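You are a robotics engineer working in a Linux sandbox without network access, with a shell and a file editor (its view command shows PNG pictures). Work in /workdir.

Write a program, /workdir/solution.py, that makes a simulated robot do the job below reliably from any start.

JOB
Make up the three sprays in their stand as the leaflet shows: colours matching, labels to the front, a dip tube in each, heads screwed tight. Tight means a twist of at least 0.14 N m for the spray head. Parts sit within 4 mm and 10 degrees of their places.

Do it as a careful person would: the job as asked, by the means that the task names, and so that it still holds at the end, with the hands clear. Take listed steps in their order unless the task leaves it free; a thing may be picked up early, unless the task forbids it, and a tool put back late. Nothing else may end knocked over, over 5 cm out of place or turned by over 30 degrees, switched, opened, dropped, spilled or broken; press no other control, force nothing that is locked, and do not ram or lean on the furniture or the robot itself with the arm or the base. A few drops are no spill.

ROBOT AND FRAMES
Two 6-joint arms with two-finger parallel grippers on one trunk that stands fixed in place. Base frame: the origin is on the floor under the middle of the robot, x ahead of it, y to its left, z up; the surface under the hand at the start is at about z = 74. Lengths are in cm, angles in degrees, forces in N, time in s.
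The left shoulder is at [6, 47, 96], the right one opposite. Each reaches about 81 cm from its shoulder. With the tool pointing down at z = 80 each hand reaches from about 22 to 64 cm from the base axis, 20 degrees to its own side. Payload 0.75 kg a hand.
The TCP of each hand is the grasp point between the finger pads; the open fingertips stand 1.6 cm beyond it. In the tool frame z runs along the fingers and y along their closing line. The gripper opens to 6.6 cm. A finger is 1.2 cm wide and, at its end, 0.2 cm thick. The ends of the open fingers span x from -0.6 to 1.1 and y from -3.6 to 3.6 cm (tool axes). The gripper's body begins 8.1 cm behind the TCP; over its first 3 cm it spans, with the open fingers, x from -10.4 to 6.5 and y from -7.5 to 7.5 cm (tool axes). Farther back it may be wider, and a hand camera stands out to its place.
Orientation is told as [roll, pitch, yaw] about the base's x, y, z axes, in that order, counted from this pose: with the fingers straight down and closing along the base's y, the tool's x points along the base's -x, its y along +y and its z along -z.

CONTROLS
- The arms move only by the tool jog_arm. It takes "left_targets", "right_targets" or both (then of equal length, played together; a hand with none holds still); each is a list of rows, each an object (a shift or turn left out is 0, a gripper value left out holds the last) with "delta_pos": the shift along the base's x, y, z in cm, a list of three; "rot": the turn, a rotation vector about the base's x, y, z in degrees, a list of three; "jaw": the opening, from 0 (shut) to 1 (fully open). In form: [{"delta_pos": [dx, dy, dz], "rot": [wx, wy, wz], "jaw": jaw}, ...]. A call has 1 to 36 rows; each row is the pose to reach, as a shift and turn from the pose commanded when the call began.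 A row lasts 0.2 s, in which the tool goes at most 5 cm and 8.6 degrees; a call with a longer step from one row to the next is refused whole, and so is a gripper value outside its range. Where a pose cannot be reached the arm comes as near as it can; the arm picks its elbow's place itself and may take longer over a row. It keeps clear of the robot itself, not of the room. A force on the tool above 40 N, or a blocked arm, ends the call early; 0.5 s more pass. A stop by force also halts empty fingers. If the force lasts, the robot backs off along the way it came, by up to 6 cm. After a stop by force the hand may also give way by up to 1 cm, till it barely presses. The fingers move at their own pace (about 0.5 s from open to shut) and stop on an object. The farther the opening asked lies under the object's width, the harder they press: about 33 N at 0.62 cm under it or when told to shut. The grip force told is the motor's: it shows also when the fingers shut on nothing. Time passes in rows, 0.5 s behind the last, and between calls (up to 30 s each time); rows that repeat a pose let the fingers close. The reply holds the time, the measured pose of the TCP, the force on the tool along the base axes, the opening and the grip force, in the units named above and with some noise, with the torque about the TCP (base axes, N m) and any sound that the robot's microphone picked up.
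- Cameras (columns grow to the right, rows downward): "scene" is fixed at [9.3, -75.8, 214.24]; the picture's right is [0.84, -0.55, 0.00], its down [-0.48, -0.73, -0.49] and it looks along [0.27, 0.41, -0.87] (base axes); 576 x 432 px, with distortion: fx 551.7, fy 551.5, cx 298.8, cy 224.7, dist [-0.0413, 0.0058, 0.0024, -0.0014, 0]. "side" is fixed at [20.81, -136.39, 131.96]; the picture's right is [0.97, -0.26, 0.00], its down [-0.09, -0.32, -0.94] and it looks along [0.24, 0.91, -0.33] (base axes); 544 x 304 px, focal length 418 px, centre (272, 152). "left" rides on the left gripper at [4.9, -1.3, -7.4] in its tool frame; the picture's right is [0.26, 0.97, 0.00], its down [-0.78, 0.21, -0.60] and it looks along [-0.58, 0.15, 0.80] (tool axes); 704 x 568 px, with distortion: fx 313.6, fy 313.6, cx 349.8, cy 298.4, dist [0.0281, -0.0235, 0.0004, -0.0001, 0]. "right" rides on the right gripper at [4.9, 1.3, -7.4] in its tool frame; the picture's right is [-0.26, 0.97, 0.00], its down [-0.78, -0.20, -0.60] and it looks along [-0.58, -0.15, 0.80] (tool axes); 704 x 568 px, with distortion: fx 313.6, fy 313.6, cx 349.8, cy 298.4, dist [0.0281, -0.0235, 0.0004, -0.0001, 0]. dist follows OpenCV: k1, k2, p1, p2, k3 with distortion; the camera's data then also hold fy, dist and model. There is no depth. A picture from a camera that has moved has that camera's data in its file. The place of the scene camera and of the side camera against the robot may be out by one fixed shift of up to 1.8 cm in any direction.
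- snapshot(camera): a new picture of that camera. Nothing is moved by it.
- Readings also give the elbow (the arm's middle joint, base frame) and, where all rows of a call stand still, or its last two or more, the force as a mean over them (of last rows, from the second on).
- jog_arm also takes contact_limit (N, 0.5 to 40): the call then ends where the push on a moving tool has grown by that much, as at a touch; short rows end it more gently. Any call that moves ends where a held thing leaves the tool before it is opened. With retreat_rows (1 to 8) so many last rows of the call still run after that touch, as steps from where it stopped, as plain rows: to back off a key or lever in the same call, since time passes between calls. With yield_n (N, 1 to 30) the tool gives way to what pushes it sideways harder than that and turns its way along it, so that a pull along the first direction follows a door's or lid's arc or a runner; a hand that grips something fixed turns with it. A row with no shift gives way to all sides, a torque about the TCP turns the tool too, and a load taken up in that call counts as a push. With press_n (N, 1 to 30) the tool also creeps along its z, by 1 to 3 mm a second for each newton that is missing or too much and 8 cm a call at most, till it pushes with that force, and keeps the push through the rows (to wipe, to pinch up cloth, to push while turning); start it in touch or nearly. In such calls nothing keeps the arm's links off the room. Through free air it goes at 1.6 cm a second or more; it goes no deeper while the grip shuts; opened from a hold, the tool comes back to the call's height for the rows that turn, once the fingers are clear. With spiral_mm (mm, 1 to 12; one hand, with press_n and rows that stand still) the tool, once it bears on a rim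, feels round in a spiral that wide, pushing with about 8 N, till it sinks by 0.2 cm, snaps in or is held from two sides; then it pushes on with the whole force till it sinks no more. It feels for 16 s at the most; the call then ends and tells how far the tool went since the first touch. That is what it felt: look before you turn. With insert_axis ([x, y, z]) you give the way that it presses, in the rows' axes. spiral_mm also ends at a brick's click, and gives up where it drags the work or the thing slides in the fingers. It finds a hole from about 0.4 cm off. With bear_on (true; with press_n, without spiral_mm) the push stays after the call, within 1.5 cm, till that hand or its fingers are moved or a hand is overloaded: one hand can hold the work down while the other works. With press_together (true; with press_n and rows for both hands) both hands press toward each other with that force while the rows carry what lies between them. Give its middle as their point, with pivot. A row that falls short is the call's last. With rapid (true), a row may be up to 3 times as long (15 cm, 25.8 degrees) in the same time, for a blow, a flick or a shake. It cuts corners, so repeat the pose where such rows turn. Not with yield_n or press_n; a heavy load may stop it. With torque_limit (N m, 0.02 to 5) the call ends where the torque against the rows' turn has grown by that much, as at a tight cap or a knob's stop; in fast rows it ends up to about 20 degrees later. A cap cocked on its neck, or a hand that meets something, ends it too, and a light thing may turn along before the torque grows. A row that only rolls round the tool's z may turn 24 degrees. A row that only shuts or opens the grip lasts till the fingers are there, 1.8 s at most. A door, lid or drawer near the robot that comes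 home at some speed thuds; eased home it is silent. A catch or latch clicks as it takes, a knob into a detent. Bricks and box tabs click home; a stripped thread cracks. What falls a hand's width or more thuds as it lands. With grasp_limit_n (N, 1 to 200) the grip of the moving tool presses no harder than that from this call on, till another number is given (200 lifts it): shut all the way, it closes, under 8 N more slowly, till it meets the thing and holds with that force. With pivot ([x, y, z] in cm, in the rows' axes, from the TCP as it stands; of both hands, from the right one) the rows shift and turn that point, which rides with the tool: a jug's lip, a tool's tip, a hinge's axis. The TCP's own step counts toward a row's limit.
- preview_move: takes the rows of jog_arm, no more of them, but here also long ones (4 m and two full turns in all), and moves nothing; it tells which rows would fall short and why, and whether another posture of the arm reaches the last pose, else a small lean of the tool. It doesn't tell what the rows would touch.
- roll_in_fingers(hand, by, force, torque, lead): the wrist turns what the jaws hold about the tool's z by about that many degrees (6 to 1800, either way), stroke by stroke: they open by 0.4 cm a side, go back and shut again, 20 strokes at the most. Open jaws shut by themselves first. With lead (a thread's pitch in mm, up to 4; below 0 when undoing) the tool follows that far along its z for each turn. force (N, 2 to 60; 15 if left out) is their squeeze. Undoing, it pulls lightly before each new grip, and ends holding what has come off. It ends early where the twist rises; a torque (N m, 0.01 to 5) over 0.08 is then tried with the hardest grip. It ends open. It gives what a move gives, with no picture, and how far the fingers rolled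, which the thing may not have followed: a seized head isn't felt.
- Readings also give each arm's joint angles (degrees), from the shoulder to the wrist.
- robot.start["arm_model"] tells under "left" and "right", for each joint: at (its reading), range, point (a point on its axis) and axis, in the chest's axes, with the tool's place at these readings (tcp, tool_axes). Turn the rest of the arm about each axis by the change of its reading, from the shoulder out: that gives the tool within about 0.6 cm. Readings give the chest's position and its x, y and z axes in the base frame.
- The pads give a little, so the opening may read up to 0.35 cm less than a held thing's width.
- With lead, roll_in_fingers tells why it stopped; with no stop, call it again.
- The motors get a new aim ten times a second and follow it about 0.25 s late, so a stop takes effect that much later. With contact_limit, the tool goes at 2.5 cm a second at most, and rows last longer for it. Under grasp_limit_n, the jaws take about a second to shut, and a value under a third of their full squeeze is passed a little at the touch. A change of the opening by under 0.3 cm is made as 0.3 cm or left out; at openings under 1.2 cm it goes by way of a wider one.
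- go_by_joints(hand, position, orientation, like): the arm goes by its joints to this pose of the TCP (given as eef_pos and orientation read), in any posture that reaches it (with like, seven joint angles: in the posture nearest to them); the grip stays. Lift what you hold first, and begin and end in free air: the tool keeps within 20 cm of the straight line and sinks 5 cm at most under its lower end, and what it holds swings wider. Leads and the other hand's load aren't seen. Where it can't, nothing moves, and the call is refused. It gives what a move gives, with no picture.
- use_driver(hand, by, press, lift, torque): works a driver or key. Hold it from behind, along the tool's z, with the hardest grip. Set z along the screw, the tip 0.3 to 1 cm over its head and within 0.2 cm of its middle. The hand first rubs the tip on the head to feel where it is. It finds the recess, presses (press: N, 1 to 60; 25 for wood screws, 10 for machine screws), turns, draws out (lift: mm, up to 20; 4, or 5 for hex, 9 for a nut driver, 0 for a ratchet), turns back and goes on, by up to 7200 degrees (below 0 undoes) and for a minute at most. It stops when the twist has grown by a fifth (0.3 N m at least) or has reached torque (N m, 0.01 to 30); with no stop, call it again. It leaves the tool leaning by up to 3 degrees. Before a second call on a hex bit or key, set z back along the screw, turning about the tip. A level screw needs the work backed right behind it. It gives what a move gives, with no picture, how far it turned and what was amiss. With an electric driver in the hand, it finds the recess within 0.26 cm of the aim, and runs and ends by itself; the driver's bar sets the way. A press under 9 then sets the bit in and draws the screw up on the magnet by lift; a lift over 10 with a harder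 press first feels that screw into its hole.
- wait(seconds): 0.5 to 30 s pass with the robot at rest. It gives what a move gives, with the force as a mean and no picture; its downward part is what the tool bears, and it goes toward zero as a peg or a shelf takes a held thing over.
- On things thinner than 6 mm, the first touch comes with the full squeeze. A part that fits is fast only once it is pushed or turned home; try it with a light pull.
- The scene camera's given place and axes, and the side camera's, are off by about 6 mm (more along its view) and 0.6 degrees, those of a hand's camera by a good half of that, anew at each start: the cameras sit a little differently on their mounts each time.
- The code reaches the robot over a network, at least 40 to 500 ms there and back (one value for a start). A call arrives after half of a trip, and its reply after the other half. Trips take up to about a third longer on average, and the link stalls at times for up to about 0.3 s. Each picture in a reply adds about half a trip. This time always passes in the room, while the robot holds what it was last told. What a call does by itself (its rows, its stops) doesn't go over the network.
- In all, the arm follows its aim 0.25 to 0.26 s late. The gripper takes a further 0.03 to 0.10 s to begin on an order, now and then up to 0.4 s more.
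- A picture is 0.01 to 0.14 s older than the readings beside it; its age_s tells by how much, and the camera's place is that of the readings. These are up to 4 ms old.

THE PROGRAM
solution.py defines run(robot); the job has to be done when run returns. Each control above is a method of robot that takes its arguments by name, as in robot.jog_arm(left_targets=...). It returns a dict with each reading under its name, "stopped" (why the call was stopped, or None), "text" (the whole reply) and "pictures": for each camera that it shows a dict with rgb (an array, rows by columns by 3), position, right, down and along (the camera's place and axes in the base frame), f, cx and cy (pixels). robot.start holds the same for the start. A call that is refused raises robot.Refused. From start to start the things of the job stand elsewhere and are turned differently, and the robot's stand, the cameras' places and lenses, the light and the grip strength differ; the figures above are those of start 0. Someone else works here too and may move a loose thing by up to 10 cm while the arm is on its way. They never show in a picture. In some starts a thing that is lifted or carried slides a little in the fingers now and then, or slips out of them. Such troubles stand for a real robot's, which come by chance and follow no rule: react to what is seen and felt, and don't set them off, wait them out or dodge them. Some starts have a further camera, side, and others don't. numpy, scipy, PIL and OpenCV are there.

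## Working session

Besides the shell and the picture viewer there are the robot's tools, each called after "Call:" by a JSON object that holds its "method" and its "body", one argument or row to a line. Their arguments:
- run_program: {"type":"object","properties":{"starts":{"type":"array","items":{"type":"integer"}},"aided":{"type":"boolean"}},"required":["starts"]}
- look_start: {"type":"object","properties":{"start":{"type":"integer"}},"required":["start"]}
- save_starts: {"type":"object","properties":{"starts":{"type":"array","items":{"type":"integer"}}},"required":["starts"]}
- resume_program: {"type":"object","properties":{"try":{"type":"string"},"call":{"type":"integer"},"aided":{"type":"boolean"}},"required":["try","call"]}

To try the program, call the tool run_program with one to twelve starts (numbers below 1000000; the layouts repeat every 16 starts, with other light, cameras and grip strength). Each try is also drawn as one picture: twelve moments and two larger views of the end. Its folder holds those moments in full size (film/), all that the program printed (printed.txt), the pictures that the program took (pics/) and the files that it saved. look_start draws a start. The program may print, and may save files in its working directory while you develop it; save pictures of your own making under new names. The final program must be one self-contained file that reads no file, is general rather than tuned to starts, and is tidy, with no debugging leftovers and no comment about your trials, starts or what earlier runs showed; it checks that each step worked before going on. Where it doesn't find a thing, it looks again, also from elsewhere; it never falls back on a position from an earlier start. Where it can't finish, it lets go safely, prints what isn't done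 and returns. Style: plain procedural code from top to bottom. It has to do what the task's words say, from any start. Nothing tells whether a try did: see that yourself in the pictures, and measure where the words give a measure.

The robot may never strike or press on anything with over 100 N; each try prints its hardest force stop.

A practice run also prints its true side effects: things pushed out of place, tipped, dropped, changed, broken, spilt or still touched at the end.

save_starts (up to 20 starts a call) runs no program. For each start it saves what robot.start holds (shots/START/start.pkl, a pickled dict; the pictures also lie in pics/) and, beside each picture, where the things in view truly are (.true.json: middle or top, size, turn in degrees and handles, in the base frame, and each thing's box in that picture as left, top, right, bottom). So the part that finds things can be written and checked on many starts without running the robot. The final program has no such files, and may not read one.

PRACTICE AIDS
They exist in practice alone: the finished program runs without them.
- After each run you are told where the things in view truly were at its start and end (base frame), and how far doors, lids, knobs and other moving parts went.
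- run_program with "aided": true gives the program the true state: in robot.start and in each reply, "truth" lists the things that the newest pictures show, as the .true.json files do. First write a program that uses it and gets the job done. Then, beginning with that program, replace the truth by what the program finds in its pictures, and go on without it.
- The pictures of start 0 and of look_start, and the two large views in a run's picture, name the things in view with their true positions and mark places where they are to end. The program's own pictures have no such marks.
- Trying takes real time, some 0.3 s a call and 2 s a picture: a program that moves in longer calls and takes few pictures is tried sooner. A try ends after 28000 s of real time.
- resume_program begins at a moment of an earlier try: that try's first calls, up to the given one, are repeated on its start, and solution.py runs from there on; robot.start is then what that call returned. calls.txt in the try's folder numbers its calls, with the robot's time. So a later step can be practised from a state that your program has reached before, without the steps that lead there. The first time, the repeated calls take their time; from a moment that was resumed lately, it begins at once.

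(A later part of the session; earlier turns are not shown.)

```bash
cd /workdir && cat src/p8_job.py
```

```text
# ---------------------------------------------------------------- drawing the stand closer
# The heads are screwed on from straight above by the right hand, and the tubes come from the left one,
# so every pocket has to be within the right hand's reach and one of them within the left hand's too.

# Places on the table are complex numbers here: the stand is its middle and the direction from blue to pink.

POCKETS = np.array([-PITCH, 0, PITCH])
FOOTPRINT = np.r_[np.linspace(-15.8, 15.8, 10) - 4j, np.linspace(-15.8, 15.8, 10) + 4j, -15.8, 15.8]
WAYS = np.exp(1j * np.radians(np.arange(0, 360, 15)))
LENGTHS = np.arange(0, 25, 2.0)


def stand_place():
    return flat(world("stand")[:3, 3]), flat(world("stand")[:3, 0])


def stand_poses(middles, alongs):
    poses = turn(2, np.angle(alongs, deg=True))
    poses[..., :3, 3] = np.stack([middles.real, middles.imag, np.full(middles.shape, TABLE)], -1)
    return poses


def overreach(middles, alongs):
    """By how much a stand lies beyond easy reach."""
    left, right = (abs(np.multiply.outer(POCKETS, alongs) + middles - flat(SHOULDER[hand])) for hand in HANDS)
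    return np.max([right.max(0) - 53.5, 28 - right.min(0), left.min(0) - 56], 0).clip(0)


def pulls(middles, alongs, free):
    """Where stands go when pulled by a pocket, by stand, pocket, way and length, and whether they stay on the bare table.

    Pulled at an end, a stand trails behind the hand like a cart; pulled in the middle, it keeps its direction."""
    pockets = POCKETS[:, None, None]
    along, trail = alongs[:, None, None] + 0 * pockets[..., 0] * WAYS, []
    for _ in LENGTHS:
        trail.append(along)
        for _ in range(2):
            along = along + np.sign(pockets[..., 0]) * WAYS / 21
            along = along / abs(along)
    trail = np.stack(trail, -1)
    hitches = middles[:, None, None, None] + pockets * trail[..., :1] + WAYS[:, None] * LENGTHS
    points = (hitches - pockets * trail)[..., None] + trail[..., None] * FOOTPRINT - flat(CELLS[0])
    spare = ndimage.map_coordinates(free, [points.real, points.imag], order=1)
    good = (spare >= np.minimum(spare[..., :1, :] - 0.4 + 0.1 * LENGTHS[:, None], 1.5)).all(-1)
    good &= (np.sign(pockets) * WAYS[:, None] / trail).real > -0.3
    return hitches - pockets * trail, trail, hitches, np.logical_and.accumulate(good, -1)


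def pull_grips(pocket):
    return shift(POCKETS[pocket]) @ grips("stand")[HOLDS["stand"]["fits"]]


def pull_efforts(poses, good):
    """The cost of the pulls of one stand, by pocket, way, length, hand and grip."""
    costs = np.full((*good.shape, 2, 22), np.inf)
    for pocket, side in itertools.product(range(3), range(2)):
        options, hand = pull_grips(pocket), HANDS[side]
        fit_to_begin = np.isfinite(effort(hand, poses[pocket, 0, 0] @ options, 0, []))
        chosen = good[pocket, :, :, None] & fit_to_begin
        tools = (poses[pocket, :, :, None] @ options)[chosen]
        costs[pocket, :, :, side][chosen] = effort(hand, tools, 0, ["stand"]) + 3 * ramp(np.nan_to_num(posture(hand, tools)[:, 2]), 70, 30)
    return np.maximum.accumulate(costs, 2) + np.tile(TILTS[:11] / 30, 2) ** 2


def plan_pull():
    """The first of up to three pulls that bring the stand within reach, and the overreach that is left after all."""
    balls = np.vstack([apply(world(name), nodes[name]["balls"][:, :3]) for name in things() if "stand" not in lineage(name)] + [[0, 0, 99]])
    from_things = cdist(CELLS[:, :2], balls[::3, :2]).min(1).reshape(CHART_SIZE)
    free = np.minimum(state["free"], from_things - 1)
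    middles, alongs = (np.array([number]) for number in stand_place())
    spent, firsts, best = np.zeros(1), None, (4 * overreach(middles, alongs)[0], None, middles[0], alongs[0])
    for _ in range(3):
        middles, alongs, hitches, good = pulls(middles, alongs, free)
        if firsts is None:
            poses = stand_poses(middles[0], alongs[0])
            efforts = pull_efforts(poses, good[0])
            costs, firsts = efforts.min((-1, -2))[None], np.arange(good.size)
        else:
            far = np.min([np.maximum.accumulate(abs(hitches - flat(SHOULDER[hand])), -1) for hand in HANDS], 0)
            near = np.minimum.accumulate(from_things[cells_at(np.stack([hitches.real, hitches.imag], -1))], -1)
            costs = np.where(good & (far < 64), 1 + 5 * ramp(far, 52, 64) + 4 * ramp(near, 12, 5), np.inf)
            firsts = np.repeat(firsts, good[0].size)
        costs = costs + spent[:, None, None, None] + 3 + LENGTHS * np.array([0.12, 0.25, 0.12])[:, None, None]
        kept = (np.isfinite(costs) & (LENGTHS > 2)).ravel()
        if not kept.any():
            break
        middles, alongs, spent, firsts = (values.ravel()[kept] for values in (middles, alongs, costs, firsts))
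        beyond = overreach(middles, alongs)
        k = (spent + 4 * beyond).argmin()
        if spent[k] + 4 * beyond[k] < best[0]:
            best = spent[k] + 4 * beyond[k], firsts[k], middles[k], alongs[k]
        order = np.argsort(spent + 0.5 * beyond)
        rounded = np.rint([middles.real / 2.5, middles.imag / 2.5, np.angle(alongs, deg=True) / 10])[:, order]
        order = order[np.sort(np.unique(rounded, axis=1, return_index=True)[1])[:200]]
        middles, alongs, spent, firsts = middles[order], alongs[order], spent[order], firsts[order]
    plan = {"cost": best[0], "left": overreach(*best[2:]), "end": best[2:], "path": None}
    if best[1] is not None:
        pocket, way, length = np.unravel_index(best[1], poses.shape[:3])
        side, grip = divmod(efforts[pocket, way, length].argmin(), 22)
        plan.update(hand=HANDS[side], grip=pull_grips(pocket)[grip], pocket=pocket, path=poses[pocket, way, :length + 1])
    return plan


def pull(hand, grip, pocket, path):
    """Draw the stand along a path by one of its pockets; the soft arm trails, so it aims ahead by what it falls short."""
    grasp(hand, "stand", "stand", grip)
    hitch, in_hand = np.array([POCKETS[pocket], 0, 0, 1]), inv(world(hand)) @ world("stand")
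    tools, lead = path @ inv(path[0]) @ world(hand), np.zeros(3)
    for poses in [tools[1:]] + [tools[-1:]] * 3:
        stop = follow(hand, shift(*lead) @ poses, 0.7, touch=True)
        short = (tools[-1] - world(hand))[:3, 3] * (1, 1, 0)
        note("pulled", short, state["reading"][hand + "_ft_force"], finger_gap(hand), stop)
        lead += short
        if stop or norm(short) < 0.8 or norm(lead) > 6 or not is_holding(hand, "stand"):
            break
    reached = world(hand) @ in_hand @ hitch
    pose = path[norm(path @ hitch - reached, axis=1).argmin()]
    relax(hand)
    set_fingers(hand, OPEN)
    reset_node("stand", None, shift(*(reached - pose @ hitch)[:2]) @ pose, np.zeros(6))
    unsettle("stand", world("stand") @ shift(POCKETS[pocket]), (0.1, 0.1, 4, 1.2, 0.4, 0.03))
    draw_back(hand)
    go_and_see([hand], apply(world("stand"), (0, 0, 2)), range(0, 360, 30), (50, 65), ["stand"])
    if not seen(look(hand), "stand"):
        raise Trouble("the stand is not where it was pulled to")


def draw_stand_closer():
    """Make one pull, or clear a bottle out of the stand's way. Returns whether anything could be done."""
    plan = plan_pull()
    if in_hand():
        return plan["path"] is not None and set_aside(in_hand()[0])
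    loose = [name for name in things("bottle") if not nodes[name]["parent"]]
    loose.sort(key=lambda name: abs(flat(middle(name)) - stand_place()[0]))
    for names in [[name] for name in loose] + [loose] if plan["left"] > 1 else []:
        memory = remember()
        for name in names:
            nodes[name]["found"] = False
        without = plan_pull()
        recall(memory)
        if without["cost"] < plan["cost"] - 5 and without["path"] is not None:
            poses = np.array([*without["path"], stand_poses(*without["end"])])
            swept = flat(poses[:, None, :3, 3]) + flat(poses[:, None, :3, 0]) * FOOTPRINT
            leg = plan_aside(names[0], swept.ravel())
            if leg[0] < LAST_RESORT:
                carry(names[0], leg)
                return True
    if plan["path"] is not None:
        note("pull", plan["hand"], plan["pocket"], len(plan["path"]), plan["path"][0][:2, 3], "to", plan["path"][-1][:2, 3],
             "yaw %.0f cost %.1f left %.1f tilt %.0f" % (heading(plan["path"][-1][:3, 0]), plan["cost"], plan["left"], lean(-plan["grip"][:3, 2])))
        pull(plan["hand"], plan["grip"], plan["pocket"], plan["path"])
    return plan["path"] is not None


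# ---------------------------------------------------------------- the job

def read_front(name):
    """Look at a face of a bottle or of the stand until it is clear which one is its front."""
    for _ in range(3):
        if abs(nodes[name]["front"]) < 0.5 and nodes[name]["parent"] not in HANDS:
            pose = world(name)
            upright = lean(pose[:3, 2]) < 45
            bearings = heading(pose[:3, 1]) + np.add.outer((0, 180), (-35, -18, 0, 18, 35)).ravel() + state["chance"].uniform(-8, 8)
            hand = go_and_see(HANDS, apply(pose, (0, 0, 6)), bearings, (25, 35, 45) if upright else (55, 70), family(name))
            if hand and missed(look(hand), name):
                raise Trouble("the %s is not where it was" % name)
    if nodes[name]["front"] < 0:
        flip(name)


def in_hand():
    return [held(hand) for hand in HANDS if held(hand)]


def set_aside(name):
    """Stand a held thing on the table. Returns whether there was a place for it."""
    leg = plan_aside(name, stand_place()[0] + stand_place()[1] * FOOTPRINT)
    if np.isfinite(leg[0]):
        carry(name, leg)
    return np.isfinite(leg[0])


def bottle_is_set(name):
    return name in things() and nodes[name]["parent"] == "stand" and (nodes[name]["pose"][0, 0] * nodes[name]["front"] >= 0 or has_tube(name))


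def has_tube(bottle):
    return any(nodes[name]["parent"] == bottle for name in things("tube"))


def head_is_set(name):
    """Whether a head is on its thread, or sits on its bottle turned as it has to be when the screwing begins."""
    node = nodes[name]
    return node["parent"] == node["colour"] + " bottle" and (node["turned"] != 0 or abs(difference(HEAD_START, node["pose"])[2]) < 5)


def open_moves():
    """The things that may be put into a seat now, with these seats: bottles, then tubes, then heads, from the right."""
    bottles = sorted(things("bottle"), key=lambda name: -norm(apply(world("stand"), seats(name)[0][1][:3, 3]) - SHOULDER["left"]))
    moves = [(name, *seats(name)[0]) for name in bottles if not bottle_is_set(name)]
    for k, bottle in enumerate(bottles):
        if not moves and not has_tube(bottle):
            moves = [(name, bottle, TUBE_SEAT) for name in things("tube") if nodes[name]["parent"] not in bottles[:k]]
    heads = [(nodes[bottle]["colour"] + " head", bottle, HEAD_START) for bottle in bottles]
    return moves or [move for move in heads if not (head_is_set(move[0]) and nodes[move[0]]["tight"])]


def next_step():
    """Do the next thing that the job needs. Returns False when nothing is left."""
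    if lost():
        raise Trouble("the %s is not to be seen" % lost()[0])
    read_front("stand")
    moves = open_moves()
    if not moves:
        return False
    if overreach(*stand_place()) > 2 and draw_stand_closer():
        return True
    moves = [move for move in moves if move[0] in in_hand() or not in_hand()]
    if not moves:
        return set_aside(in_hand()[0])
    legs = {}
    for name, parent, pose in moves:
        kind = nodes[name]["kind"]
        if kind == "head" and head_is_set(name):
            tighten(name)
            return True
        if kind == "bottle":
            read_front(name)
        legs[name] = plan_carry(name, parent, pose)
        if kind != "tube" and legs[name][0] < LAST_RESORT:
            break
    carry(*min(legs.items(), key=lambda item: item[1][0]))
    return True


def get_clear():
    """After trouble: keep what is still held, forget what has slipped, and draw the empty hands back."""
    take_reading(state["robot"].wait(seconds=0.5))
    for hand in HANDS:
        if held(hand) and not is_holding(hand, held(hand)):
            nodes[held(hand)].update(found=False, parent=None)
        if held(hand):
            loosen(held(hand), 4, 0.25)
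            look(hand)
        if not held(hand) and finger_gap(hand) < 6.4:
            set_fingers(hand, OPEN)
        if not held(hand) and world(hand)[2, 3] < 98 and clearance(hand, joints(hand), hand_balls(OPEN), alone=True) < 2.5:
            draw_back(hand)


def check_hold(name):
    """See with the other hand's camera how a held thing hangs between the fingers."""
    hand = nodes[name]["parent"]
    if go_and_see([OTHER[hand]], middle(name), BEARINGS, (20, 32, 45), family(name), world(hand)[:3, 1]):
        loosen(name, 4, 0.25)
        look(OTHER[hand])


def put_down(name):
    """Lower a held thing onto a free part of the table, just as it hangs, and let go."""
    hand, balls = nodes[name]["parent"], nodes[name]["balls"]
    foot = (*middle(name)[:2], (apply(world(name), balls[:, :3])[:, 2] - balls[:, 3]).min())
    spots = np.array([spot for _, spot in free_spots(name)]).reshape(-1, 4, 4)
    tools = spots @ inv(shift(*foot)) @ world(hand)
    costs = effort(hand, tools, 3, [name]) + norm((tools - world(hand))[:, :3, 3], axis=1) / 20 + abs(spots[:, 0, 3] - 40) / 4
    if not np.isfinite(costs).any():
        raise Trouble("there is no room to put the %s down" % name)
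    travel(hand, shift(z=3) @ tools[costs.argmin()])
    slide(hand, tools[costs.argmin()], 1, touch=True)
    release(hand, name, None)


def not_done():
    faults = []
    for colour in COLOURS:
        bottle, head = colour + " bottle", colour + " head"
        if not bottle_is_set(bottle):
            faults.append("the %s is not in its pocket with its label to the front" % bottle)
        if not has_tube(bottle):
            faults.append("the %s has no dip tube" % bottle)
        if head not in things() or not head_is_set(head) or not nodes[head]["tight"]:
            faults.append("the %s is not screwed tight" % head)
        elif head_error(head) > 10:
            faults.append("the %s is turned from its place" % head)
    return faults


def work(robot):
    add_thing("stand", "stand")
    for k, colour in enumerate(COLOURS):
        add_thing(colour + " bottle", "bottle", colour)
        add_thing(colour + " head", "head", colour)
        add_thing("dip tube %d" % (k + 1), "tube")
    troubles = (Trouble, robot.Refused, np.linalg.LinAlgError)
    steps = in_a_row = 0
    for _ in range(30):
        try:
            get_clear()
            # A grip with which nothing works is given up.
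            if in_a_row in (4, 7) and in_hand():
                put_down(in_hand()[0])
            survey()
            for name in in_hand():
                check_hold(name)
            before = steps
            while steps < 80 and next_step():
                steps, in_a_row = steps + 1, 0
                state["setbacks"] /= 2
            if steps == before:
                break
        except troubles as trouble:
            note("TROUBLE", trouble)
            state["setbacks"] += 1
            in_a_row += 1
            if in_a_row > 10:
                break
    for hand in HANDS:
        try:
            get_clear()
            if held(hand):
                put_down(held(hand))
            park(hand)
        except troubles as trouble:
            note("TROUBLE", trouble)
    faults = not_done()
    print("Not done: " + "; ".join(faults) + "." if faults else "The three sprays are made up.")
```

```bash
cd /workdir && cat src/p7_handle.py | head -330
```

```text
# ---------------------------------------------------------------- picking and placing

TILTS = np.array([0, 8, -8, 15, -15, 22, -22, 30, -30, 45, -45, 60, -60, 75, -75, 90, -90, 105, -105])
BEARINGS = np.arange(0, 360, 15)
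SIDES = turn(2, BEARINGS)
APPROACH = shift(z=-4.0)
LAST_RESORT = 40.0
UNTHREAD = 50.0
# The holds on things: the height on the thing, how far beyond the TCP that lies, the thing's width there, the opening
# to come with, how near the hand has to get, the squeeze, and from which sides and at which tilts the hand may come.
ALONG, ACROSS = BEARINGS[:, None] % 180 == 0, BEARINGS[:, None] % 180 == 90
HOLDS = {"stand": dict(height=3.1, depth=0.6, width=4.9, gap=OPEN, near=0.28, force=200, fits=ALONG & (abs(TILTS) <= 45)),
         "bottle": dict(height=13.25, depth=0.7, width=2.58, gap=OPEN, near=0.28, force=25, fits=abs(TILTS) <= 90),
         "body": dict(height=6.3, depth=0.3, width=5.7, gap=OPEN, near=0.2, force=15, fits=ACROSS & (abs(TILTS) >= 75)),
         "tube": dict(height=13.92 + abs(TILTS) / 400, depth=1.25, width=1.18, gap=OPEN, near=0.18, force=18, fits=abs(TILTS) <= 90),
         "head": dict(height=5.0, depth=0.6, width=2.3, gap=OPEN, near=0.28, force=200, fits=ALONG),
         "collar": dict(height=1.3, depth=0.7, width=3.44, gap=4.9, near=0.2, force=25, fits=ACROSS & (abs(TILTS) >= 60))}
# How high a thing has to rise to come clear of its seat, and of where it stands at first.
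SEAT_DEPTH = {"bottle": POCKET_TOP - POCKET_FLOOR, "tube": TUBE_FLANGE, "head": BOTTLE_HEIGHT + 0.2 - HEAD_LOOSE}
FIRST_RISE = {"bottle": 4.5, "tube": 7.0, "head": 4.5}


def is_lying(name):
    return lean(world(name)[:3, 2]) > 45


def hold_on(name):
    """The hold that a thing is in, or else the one that suits it; a head that lies on its side is taken by its collar."""
    node = nodes[name]
    if node["parent"] in HANDS:
        return node["hold"]
    return "collar" if node["kind"] == "head" and is_lying(name) else node["kind"]


def opening(name, hold):
    """How far the fingers open for a hold; less for a tube that has fallen among other things."""
    return 3.2 if hold == "tube" and is_lying(name) else HOLDS[hold]["gap"]


def grips(hold):
    """The tool poses of a hold in the thing's axes, by side and tilt; tilted above 0, the camera is on top."""
    tilted = turn(1, TILTS)
    tilted[:, 2, 3] = HOLDS[hold]["height"]
    return SIDES[:, None] @ tilted @ DOWN @ shift(0 if hold == "head" else -0.25, 0, -HOLDS[hold]["depth"])


def rise(name, parent):
    kind = nodes[name]["kind"]
    return SEAT_DEPTH[kind] + 1.6 if parent else FIRST_RISE[kind]


def effort(hand, tools, lift, ignore, gap=OPEN):
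    """What it costs to reach each tool pose, to draw back from it and to lift from it; inf where that can't be done."""
    postures = posture(hand, np.array([tools, tools @ APPROACH, shift(z=lift) @ tools]))
    spare = leeway(postures).min(0)
    costs = np.where(spare > 1, 3 * ramp(spare, 14, 0) ** 2 + 2 * ramp(postures[2, ..., 2], 56, 34) ** 2, np.inf)
    good = np.isfinite(costs)
    if good.any():
        free = clearance(hand, postures[:2, good].reshape(-1, 6), hand_balls(gap), ignore, alone=True).reshape(2, -1).min(0)
        costs[good] += np.where(free > -0.8, 3 * ramp(free, 1.5, -0.2) ** 2 + (free < -0.2) * LAST_RESORT * (1 - free), np.inf)
    return costs


def nearest_grip(name):
    """The side and the tilt of the grip that a held thing is in."""
    likenesses = np.trace((nodes[name]["pose"] @ grips(nodes[name]["hold"]))[..., :3, :3], axis1=-2, axis2=-1)
    return np.unravel_index(likenesses.argmax(), likenesses.shape)


def grip_costs(name, hold, parent, pose):
    """The cost of each grip of a hold, by hand, side and tilt, on a thing at a pose in a parent."""
    tools, ignore = world(parent) @ pose @ grips(hold), family(name) + lineage(parent)[:1]
    lifts = [(rise(name, parent), 0)]
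    if nodes[name]["parent"] in HANDS:
        tools = tools @ inv(nodes[name]["pose"] @ grips(hold)[nearest_grip(name)])
        # A tube that has swung in the fingers may have to go in at a slant, which takes little more reach than its seat does.
        lifts += [(4, 10)] * (hold == "tube")
    costs = [[effort(hand, tools, lift, ignore, opening(name, hold)) + extra for hand in HANDS] for lift, extra in lifts]
    return np.min(costs, 0) + (TILTS / 30) ** 2


def draw_back(hand):
    """Draw an open hand back along its fingers; it leans toward its shoulder where the arm is too short for that."""
    away, tip = turn(2, heading(world(hand)[:3, 3] - SHOULDER[hand])), shift(*world(hand)[:3, 3])
    poses = tip @ away @ turn(1, np.array([0, -4, -8, -12, 4, 8])) @ inv(tip @ away) @ world(hand) @ APPROACH
    if slide(hand, poses[np.minimum(leeway(posture(hand, poses)), 0).argmax()]):
        raise Trouble("the %s hand met something" % hand)


def is_holding(hand, name):
    return -0.55 < finger_gap(hand) - HOLDS[nodes[name]["hold"]]["width"] < 0.45


def aim(hand, target, within, names, cameras):
    """Look and move until the tool is at target(), which the pictures keep correcting. The named things have to be in them."""
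    for _ in range(4):
        if held(hand):
            add_doubt(held(hand), (0.3, 0.3, 0.3, 0.04, 0.04, 0.04))
        fits = [look(camera) for camera in cameras]
        for name in names:
            if not is_there(fits, name):
                raise Trouble("the %s is not where it was" % name)
        if is_at(hand, target(), within):
            break
        settle(hand, target(), within * 0.7)
    return fits


def grasp(hand, name, hold, grip):
    """Close the fingers on a thing. They close over a tube's brittle flange before they come down to it."""
    nodes[name]["hold"] = hold
    width, near, force = (HOLDS[hold][key] for key in ("width", "near", "force"))
    ready, gap = shift(z=0.4 if hold == "tube" else 0) @ grip, opening(name, hold)
    park(OTHER[hand])
    travel(hand, world(name) @ grip @ APPROACH, gap)
    if not nodes[name]["parent"] and not in_socket(name):
        loosen(name, 0.5, 0.1)
    for second_try in (False, True):
        aim(hand, lambda: world(name) @ grip @ APPROACH, np.clip((gap - width) / 4, near, 0.7), [name], [hand])
        settle(hand, world(name) @ ready, 0.7 * near)
        if second_try or not missed(aim(hand, lambda: world(name) @ ready, near, [], [hand])[0], name) or name == "stand":
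            break
        draw_back(hand)
    if hold == "tube":
        set_fingers(hand, width + 0.42, force)
        slide(hand, world(name) @ grip, touch=True)
    set_fingers(hand, 0, force)
    if not is_holding(hand, name):
        note("gap", finger_gap(hand), difference(world(name) @ grip, world(hand)))
        raise Trouble("the fingers did not close on the " + name)


def is_lifted(bottle, observer):
    """Whether a look from the side shows a bottle to hang above the floor of its pocket."""
    if not go_and_see([observer], middle(bottle) + (0, 0, 3), BEARINGS, (10, 20, 30), family(bottle)):
        return False
    memory, before = remember(), nodes[bottle]["pose"][2, 3]
    add_doubt(bottle, (0.5, 0.5, 3, 0.1, 0.1, 1.5))
    lifted = seen(look(observer), bottle) and nodes[bottle]["pose"][2, 3] > before + 0.7
    recall(memory)
    return lifted


def unthread(hand, name):
    """Turn a held head out of the thread that it has caught, and see that its bottle stays behind."""
    bottle, seat, axis = nodes[name]["colour"] + " bottle", world(hand), shift(*world(name)[:3, 3])
    poses = [shift(z=0.4 + share) @ axis @ turn(2, share * UNTHREAD) @ inv(axis) @ seat for share in np.linspace(0, 1, 11)]
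    stop = follow(hand, np.array(poses), 0.5)
    loosen(bottle, 8, 0)
    if stop or not is_holding(hand, name) or is_lifted(bottle, OTHER[hand]):
        slide(hand, shift(z=(seat - world(hand))[2, 3]) @ world(hand), 1, touch=True)
        release(hand, name, bottle)
        raise Trouble("the %s did not come off its bottle" % name)


def pick(hand, name, hold, grip):
    grasp(hand, name, hold, grip)
    parent = nodes[name]["parent"]
    height = world(hand)[2, 3] + rise(name, parent)
    reparent(name, hand)
    nodes[name].update(turned=0.0, way=1, tight=False)
    loosen(name, 1.5, 0.15)
    if hold == "head" and parent:
        unthread(hand, name)
    if slide(hand, shift(z=height - world(hand)[2, 3]) @ world(hand), 1.5) or not is_holding(hand, name):
        raise Trouble("the %s did not come up with the hand" % name)
    look(hand)


def release(hand, name, parent):
    relax(hand)
    set_fingers(hand, HOLDS[hold_on(name)]["gap"])
    reparent(name, parent)
    add_doubt(name, (1, 1, 2, 0.15, 0.15, 0.15))
    draw_back(hand)


def misplacement(name, parent, pose):
    return difference(world(parent) @ pose, world(name))


def way_out(hand, name, seat, depth, height):
    """The move that takes a held thing out of its seat by a height. Where the arm is too short, a tube slants toward it."""
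    mouth = shift(*apply(seat, (0, 0, depth))) @ turn(2, heading(SHOULDER[hand] - seat[:3, 3]))
    slants = np.linspace(0, 0.8 if depth == TUBE_FLANGE else 0, 5)
    tops, moves = (mouth @ turn(1, slants * z) @ inv(mouth) @ shift(z=z) for z in (depth + 1.6, height))
    return moves[np.minimum(leeway(posture(hand, tops @ seat @ inv(nodes[name]["pose"]))), 0).argmax()]


def lower(hand, name, parent, pose):
    """Bring a held thing over its place, aim by both hands' cameras and set it down there, still holding it."""
    kind, depth = nodes[name]["kind"], SEAT_DEPTH[nodes[name]["kind"]] if parent else 0
    near, slopes = (0.25, (20, 32, 45)) if kind == "tube" else (0.16, (10, 20, 30))

    def raised(height):
        return way_out(hand, name, world(parent) @ pose, depth, height)

    def over(height):
        tool = raised(height) @ world(parent) @ pose @ inv(nodes[name]["pose"])
        return shift(z=max(TABLE - apply(tool, (0, 0, FINGERTIP))[2], 0)) @ tool

    def height_left():
        return (world(hand) - over(0))[2, 3]

    def sinks_to(height):
        return height < 0 or not slide(hand, over(height), 1, touch=True) and height_left() < height + 0.7

    def is_in_line(level):
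        loosen(name, 1, 0.15)
        fits = [look(camera) for camera in cameras]
        in_sight = any(seen(fit, name) for fit in fits) or not missed(fits[-1], name)
        note("lowered", name, misplacement(name, parent, pose), in_sight)
        return not parent or in_sight and norm(apply(inv(world(parent) @ pose) @ world(name), (0, 0, level))[:2]) < 1.1

    park(OTHER[hand])
    travel(hand, over(depth + 1.6))
    first_sight = look(hand)
    if parent and missed(first_sight, "stand") and first_sight["stand"]["share"] < 0.35 and not seen(first_sight, parent):
        raise Trouble("the stand is not where it was")
    for attempt in range(3):
        # The tip of a tube is seen best by the hand that holds it, unless the hand is tilted far.
        cameras, mouth, axis = [hand], apply(world(parent) @ pose, (0, 0, depth + 2)), world(hand)[:3, 1 - attempt % 2]
        if (kind != "tube" or state["setbacks"] >= 1 or not -22 <= TILTS[nearest_grip(name)[1]] <= 15) \
                and go_and_see([OTHER[hand]], mouth, BEARINGS, slopes, family(name) + family(parent or name), axis):
            cameras.insert(0, OTHER[hand])
        loosen(name, 4, 0.25)
        aim(hand, lambda: over(depth + 1.6), 0.5, [name] + lineage(parent)[:1], cameras)
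        if parent:
            settle(hand, over(depth + 0.6), 0.7 * near)
            aim(hand, lambda: over(depth + 0.6), near, [], cameras)
        if sinks_to(depth - 1.3) and (kind != "tube" or sinks_to(depth - 4) and is_in_line(0)) and sinks_to(0.3):
            slide(hand, over(-0.7 if kind == "bottle" else -0.3 if parent else 0), 1, touch=True)
            if is_in_line(depth) and height_left() < (0.45 if parent else 0.7) and is_holding(hand, name):
                return
        note("RETRY", name, height_left(), finger_gap(hand))
        if not is_holding(hand, name):
            raise Trouble("the %s slipped from the fingers" % name)
        if kind == "head" and parent and height_left() < 0.6:
            unthread(hand, name)
        slide(hand, raised(depth + 1.6) @ inv(raised(height_left())) @ world(hand), 1.5)
        state["setbacks"] += 1
    raise Trouble("the %s did not go into its seat" % name)


def place(hand, name, parent, pose):
    lower(hand, name, parent, pose)
    if nodes[name]["kind"] == "head" and parent and lean(-world(hand)[:3, 2]) < 4:
        return twist(hand, name)
    release(hand, name, parent)
    nodes[name]["laid"] += is_lying(name)
    unsettle(name, shift(*middle(name)), (2, 2, 0, 0.3, 0.3, 0.3))
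    doubt = np.array([(0.5, 0.5, 30), (0.2, 0.2, 0.05) if parent else (5, 5, 0.05)])
    constrain(name, parent, pose, (doubt @ abs(pose[:3, :3])).ravel())
    fits = look(hand)
    note("placed", name, misplacement(name, parent, pose))
    if missed(fits, name):
        raise Trouble("the %s did not stay in its place" % name)


def has_room(name, points, margin):
    """For each set of points, whether they are over the bare table and away from all other things."""
    return (state["free"][cells_at(points)].min(-1) > margin - 2) & (room(points, 0, family(name) + [TABLE]) > margin)


def free_spots(name):
    """Places where a thing can stand on the table with room round it, as parent and pose."""
    spots = box(range(24, 56, 4), range(-46, 44, 4), [TABLE])
    return [(None, shift(*spot)) for spot in spots[has_room(name, spots[:, None] + box([0], [0], (2, 7, 12)), 6.5)]]


def first_costs(name, hold):
    """The cost of each grip of a hold on a thing where it is now; of a held thing, only the grip that it is in."""
    node = nodes[name]
    if node["parent"] not in HANDS:
        costs = grip_costs(name, hold, node["parent"], node["pose"]) + np.where(HOLDS[hold]["fits"], 0, np.inf)
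        if hold == "head" and node["parent"]:
            costs += grip_costs(name, hold, node["parent"], node["pose"] @ turn(2, UNTHREAD))
        if hold == "tube":
            # At these tilts the camera would see the tube end on.
            costs += 8 * np.isin(TILTS, (22, 30))
        return costs + variety(costs.shape)
    costs = np.full((2, len(SIDES), len(TILTS)), np.inf)
    costs[HANDS.index(node["parent"])][nearest_grip(name)] = 0 if hold == node["hold"] else np.inf
    return costs


def last_costs(name, hold, parent, pose):
    """The cost of each grip for setting a thing into its seat, where the hand's camera should see past it."""
    blind = np.interp(TILTS, (-45, -30, -22, -15, 8, 15, 22, 30), (9, 3, 0, 0, 0, 0.7, 9, 9) if hold == "tube" else (4, 4, 4, 0, 0, 0, 0, 4))
    return grip_costs(name, hold, parent, pose) + (TILTS / 20) ** 2 + blind + (hold == "head") * 5 * (TILTS != 0)


def by_turn(first, second):
    """The sums of grip costs at two places, for each turn by SIDES that the thing is given at the second."""
    return np.array([first + np.roll(second, -k, 1) for k in range(len(SIDES))])


def best_leg(name, hold, options, keep_off=()):
    """The cheapest of options (costs by turn, parent, pose) as a leg: cost, hand, hold, grip, parent and pose."""
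    costs, parent, pose = min(options, key=lambda option: option[0].min(), default=(np.full((1, 1, 1, 1), np.inf), None, EYE))
    turned, hand, side, tilt = np.unravel_index(costs.argmin(), costs.shape)
    legs = [(costs.min(), HANDS[hand], hold, grips(hold)[side, tilt], parent, pose @ SIDES[turned])]
    if abs(world(name)[2, 1]) > 0.8:
        legs.append(plan_lay(name, keep_off))
    return min(legs, key=lambda leg: leg[0])


def plan_lay(name, keep_off):
    """The best leg that takes a lying thing from above and lays it where it is easier to grip for standing it up."""
    kind = nodes[name]["kind"]
    hold, next_hold, extra = {"bottle": ("body", "bottle", 10), "tube": ("tube", "tube", 28), "head": ("collar", "collar", 28)}[kind]
    first = first_costs(name, hold)
    hand, side, tilt = np.unravel_index(first.argmin(), first.shape)
    places, grip = box(range(30, 56, 4), range(-40, 41, 4), range(0, 360, 30)), grips(hold)[side, tilt]
    poses = turn(2, places[:, 2]) @ shift(0, 7, TABLE - 0.1) @ RESTS[kind][1][0] @ turn(2, 180 * (world(name)[2, 1] < 0))
    poses[:, :2, 3] += places[:, :2]
    spines = poses[:, None, :3, 3] + poses[:, None, :3, 2] * np.linspace(0, 15, 6)[:, None]
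    poses = poses[has_room(name, spines, 5.5) & (abs(flat(spines)[..., None] - keep_off) > 5).all((1, 2))]
    tools = poses[:, None] @ grips(next_hold)[ACROSS & np.isin(TILTS, (45, 60)) & HOLDS[next_hold]["fits"]]
    # Laying a thing once more seldom helps, and only the right hand is sure to reach every bottle.
    again = 20 * nodes[name]["laid"]
    onward = np.min([effort(other, tools, FIRST_RISE[kind], [name]) + (3 + again) * (other == "left" and kind != "bottle")
                     for other in HANDS], (0, 2), initial=np.inf)
    costs = effort(HANDS[hand], poses @ grip, 4, [name]) + onward + abs(flat(poses[:, :3, 3] - world(name)[:3, 3])) / 15
    if not len(costs):
        return np.inf, HANDS[hand], hold, grip, None, EYE
    return first.min() + costs.min() + extra + again, HANDS[hand], hold, grip, None, poses[costs.argmin()]


def plan_carry(name, parent, pose):
```

```bash
cd /workdir && sed -n 330,460p src/p7_handle.py; tail -12 src/p8_job.py
```

```text
def plan_carry(name, parent, pose):
    """The best next leg of a thing's way to its seat: straight there, or to a stop where it can be gripped anew."""
    hold = "bottle" if nodes[name]["kind"] == "bottle" else hold_on(name)
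    first, last = first_costs(name, hold), last_costs(name, hold, parent, pose)
    options = [(by_turn(first, last)[:None if hold == "tube" else 1], parent, pose)]
    if options[0][0].min() > 7 and np.isfinite(first.min()):
        last = last.min(1, keepdims=True) if hold == "tube" else last + np.where(HOLDS[hold]["fits"], 0, np.inf)
        stops = [seat for seat in seats(name) if seat[0] != parent] if hold == "tube" else free_spots(name)
        detour = 7 if is_lying(name) else 20 if nodes[name]["parent"] in HANDS else np.inf
        for stop, at_stop in [(parent, pose)] if hold == "collar" else stops:
            spot, between = (world(stop) @ at_stop)[:3, 3], (last_costs if stop else grip_costs)(name, hold, stop, at_stop)
            onward = np.minimum(by_turn(last, between).min((1, 2, 3)), detour)
            way = abs(flat(spot - world(name)[:3, 3])) + abs(flat(spot - (world(parent) @ pose)[:3, 3]))
            options.append((by_turn(first, between) + onward[:, None, None, None] + 4 + way / 30, stop, at_stop))
    return best_leg(name, hold, options)


def plan_aside(name, keep_off):
    """The best leg that puts a thing on the table, well away from some places."""
    hold = "bottle" if nodes[name]["kind"] == "bottle" else hold_on(name)
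    first, options = first_costs(name, hold), []
    for _, spot in free_spots(name) if np.isfinite(first.min()) else []:
        apart, way = abs(keep_off - flat(spot[:3, 3])).min(), abs(flat(spot[:3, 3] - middle(name)))
        if apart > 6:
            options.append((by_turn(first, grip_costs(name, hold, None, spot)) + 3 * ramp(apart, 10, 6) + way / 15 + 4, None, spot))
    return best_leg(name, hold, options, keep_off)


def carry(name, leg):
    cost, hand, hold, grip, parent, pose = leg
    note("carry", name, hand, hold, "to", parent, pose[:2, 3], "cost %.1f tilt %.0f" % (cost, lean(-grip[:3, 2]) * np.sign(grip[2, 0] + 1e-9)))
    if not np.isfinite(cost):
        raise Trouble("no hand can bring the %s to its place" % name)
    if held(hand) != name:
        pick(hand, name, hold, grip)
    place(hand, name, parent, pose)


# ---------------------------------------------------------------- screwing

LAST_TURN = 45.0
# A head ends turned on its bottle as it began, and screwing takes the bottle round by its play in the pocket.
HEAD_START = shift(z=HEAD_LOOSE) @ turn(2, 4)


def wrist_room(hand, postures, way=1):
    """How far the wrist can still turn the way that screws a head down, or with way -1 the other way."""
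    return JOINT_HIGH[5] - 8 - way * postures[5] * MIRROR[hand][5]


def stroke(hand, name, angle, pace, torque):
    """Turn a held head clockwise about its own axis, pressing lightly. Returns whether it resists with that torque."""
    axis, before = shift(*world(name)[:3, 3]), wrist_room(hand, joints(hand))
    poses = [shift(z=-0.3 - part * (HEAD_LOOSE - HEAD_TIGHT) / THREAD) @ axis @ turn(2, -part) @ inv(axis) @ world(hand)
             for part in np.linspace(0, angle, 2 + int(abs(angle) / 10))]
    # The first row sets the axis about which the torque is watched.
    stop = follow(hand, np.array(poses), pace, first_rows=[{"rot": [0, 0, -math.copysign(1, angle)]}], torque_limit=torque) or ""
    nodes[name]["turned"] += before - wrist_room(hand, joints(hand))
    note("stroke", name, "%.0f" % nodes[name]["turned"], "z %.2f" % world(name)[2, 3], state["reading"][hand + "_wrist_torque"][2], stop[:60])
    return "torque" in stop or "blocked" in stop or state["reading"][hand + "_wrist_torque"][2] > torque


def screw_strokes(hand, name):
    """Turn a held head as far as the wrist goes, and slowly over the last of its thread. Returns whether it resists."""
    node, spare = nodes[name], wrist_room(hand, joints(hand))
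    if node["way"] < 0:
        stroke(hand, name, -min(wrist_room(hand, joints(hand), -1), node["turned"] + LAST_TURN), 2.0, 1.5)
        return False
    left = THREAD - node["turned"]
    if left > LAST_TURN + 5 and stroke(hand, name, max(min(spare, left - LAST_TURN), 1), 2.0, 0.3):
        return True
    return spare > left + 35 and stroke(hand, name, min(wrist_room(hand, joints(hand)), 2 * LAST_TURN), 0.3, 0.3)


def head_error(name):
    """By how many degrees a head on its bottle is turned from its place."""
    return abs(heading((inv(world("stand")) @ world(name))[:3, 0]))


def twist(hand, name):
    """Screw a held head on, let go of it and see how far it has got. One that jams or ends askew is undone, once."""
    node, bottle = nodes[name], nodes[name]["colour"] + " bottle"
    before = node["turned"]
    try:
        park(OTHER[hand])
        resists = screw_strokes(hand, name)
    finally:
        release(hand, name, bottle)
    # The wrist runs ahead of a head that resists.
    yaw, height = heading(node["pose"][:3, 0]) + 6 * resists, np.interp(node["turned"], (0, THREAD), (HEAD_LOOSE, HEAD_TIGHT))
    reset_node(name, bottle, shift(z=height) @ turn(2, yaw), (1, 1, 12 if resists else 4, 0.08, 0.08, 0.25))
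    add_doubt(bottle, (0.3, 0.3, 3, 0.05, 0.05, 0.01))
    loosen("stand", 0.3, 0.08)
    askew = resists and seen(look(hand), name) and head_error(name) > 9
    node["tight"] = resists and (node["turned"] > THREAD - LAST_TURN or node["pose"][2, 3] < HEAD_TIGHT + 0.1)
    jammed = resists and not node["tight"] and node["turned"] - before < 30 or node["turned"] > 2 * THREAD
    if resists: note("placed", name, misplacement(name, "stand", seats(bottle)[0][1] @ shift(z=HEAD_TIGHT)), node["tight"], askew, jammed)
    if (node["tight"] and askew or jammed) and not node["undone"]:
        node.update(way=-1, undone=True, tight=False, turned=min(node["turned"], THREAD + 20))
    elif jammed:
        raise Trouble("the %s does not screw down" % name)
    if node["way"] < 0 and node["turned"] < 10 - LAST_TURN:
        node.update(way=1, turned=0.0)


def tighten(name):
    """Take a new hold on a head, from above and with the wrist turned far back, and turn it on."""
    options = []
    for hand, grip in itertools.product(HANDS, grips("head")[ALONG & (TILTS == 0)]):
        if leeway(posture(hand, world(name) @ grip @ APPROACH)) > 0:
            elsewhere = abs(flat(world(hand)[:3, 3] - middle(name))) > 10
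            options.append((wrist_room(hand, posture(hand, world(name) @ grip), nodes[name]["way"]) - 200 * elsewhere, hand, grip))
    if not options:
        raise Trouble("no hand reaches the %s from above" % name)
    _, hand, grip = max(options, key=lambda option: option[0])
    grasp(hand, name, "head", grip)
    reparent(name, hand)
    twist(hand, name)


    for hand in HANDS:
        try:
            get_clear()
            if held(hand):
                put_down(held(hand))
            park(hand)
        except troubles as trouble:
            note("TROUBLE", trouble)
    faults = not_done()
    print("Not done: " + "; ".join(faults) + "." if faults else "The three sprays are made up.")
```

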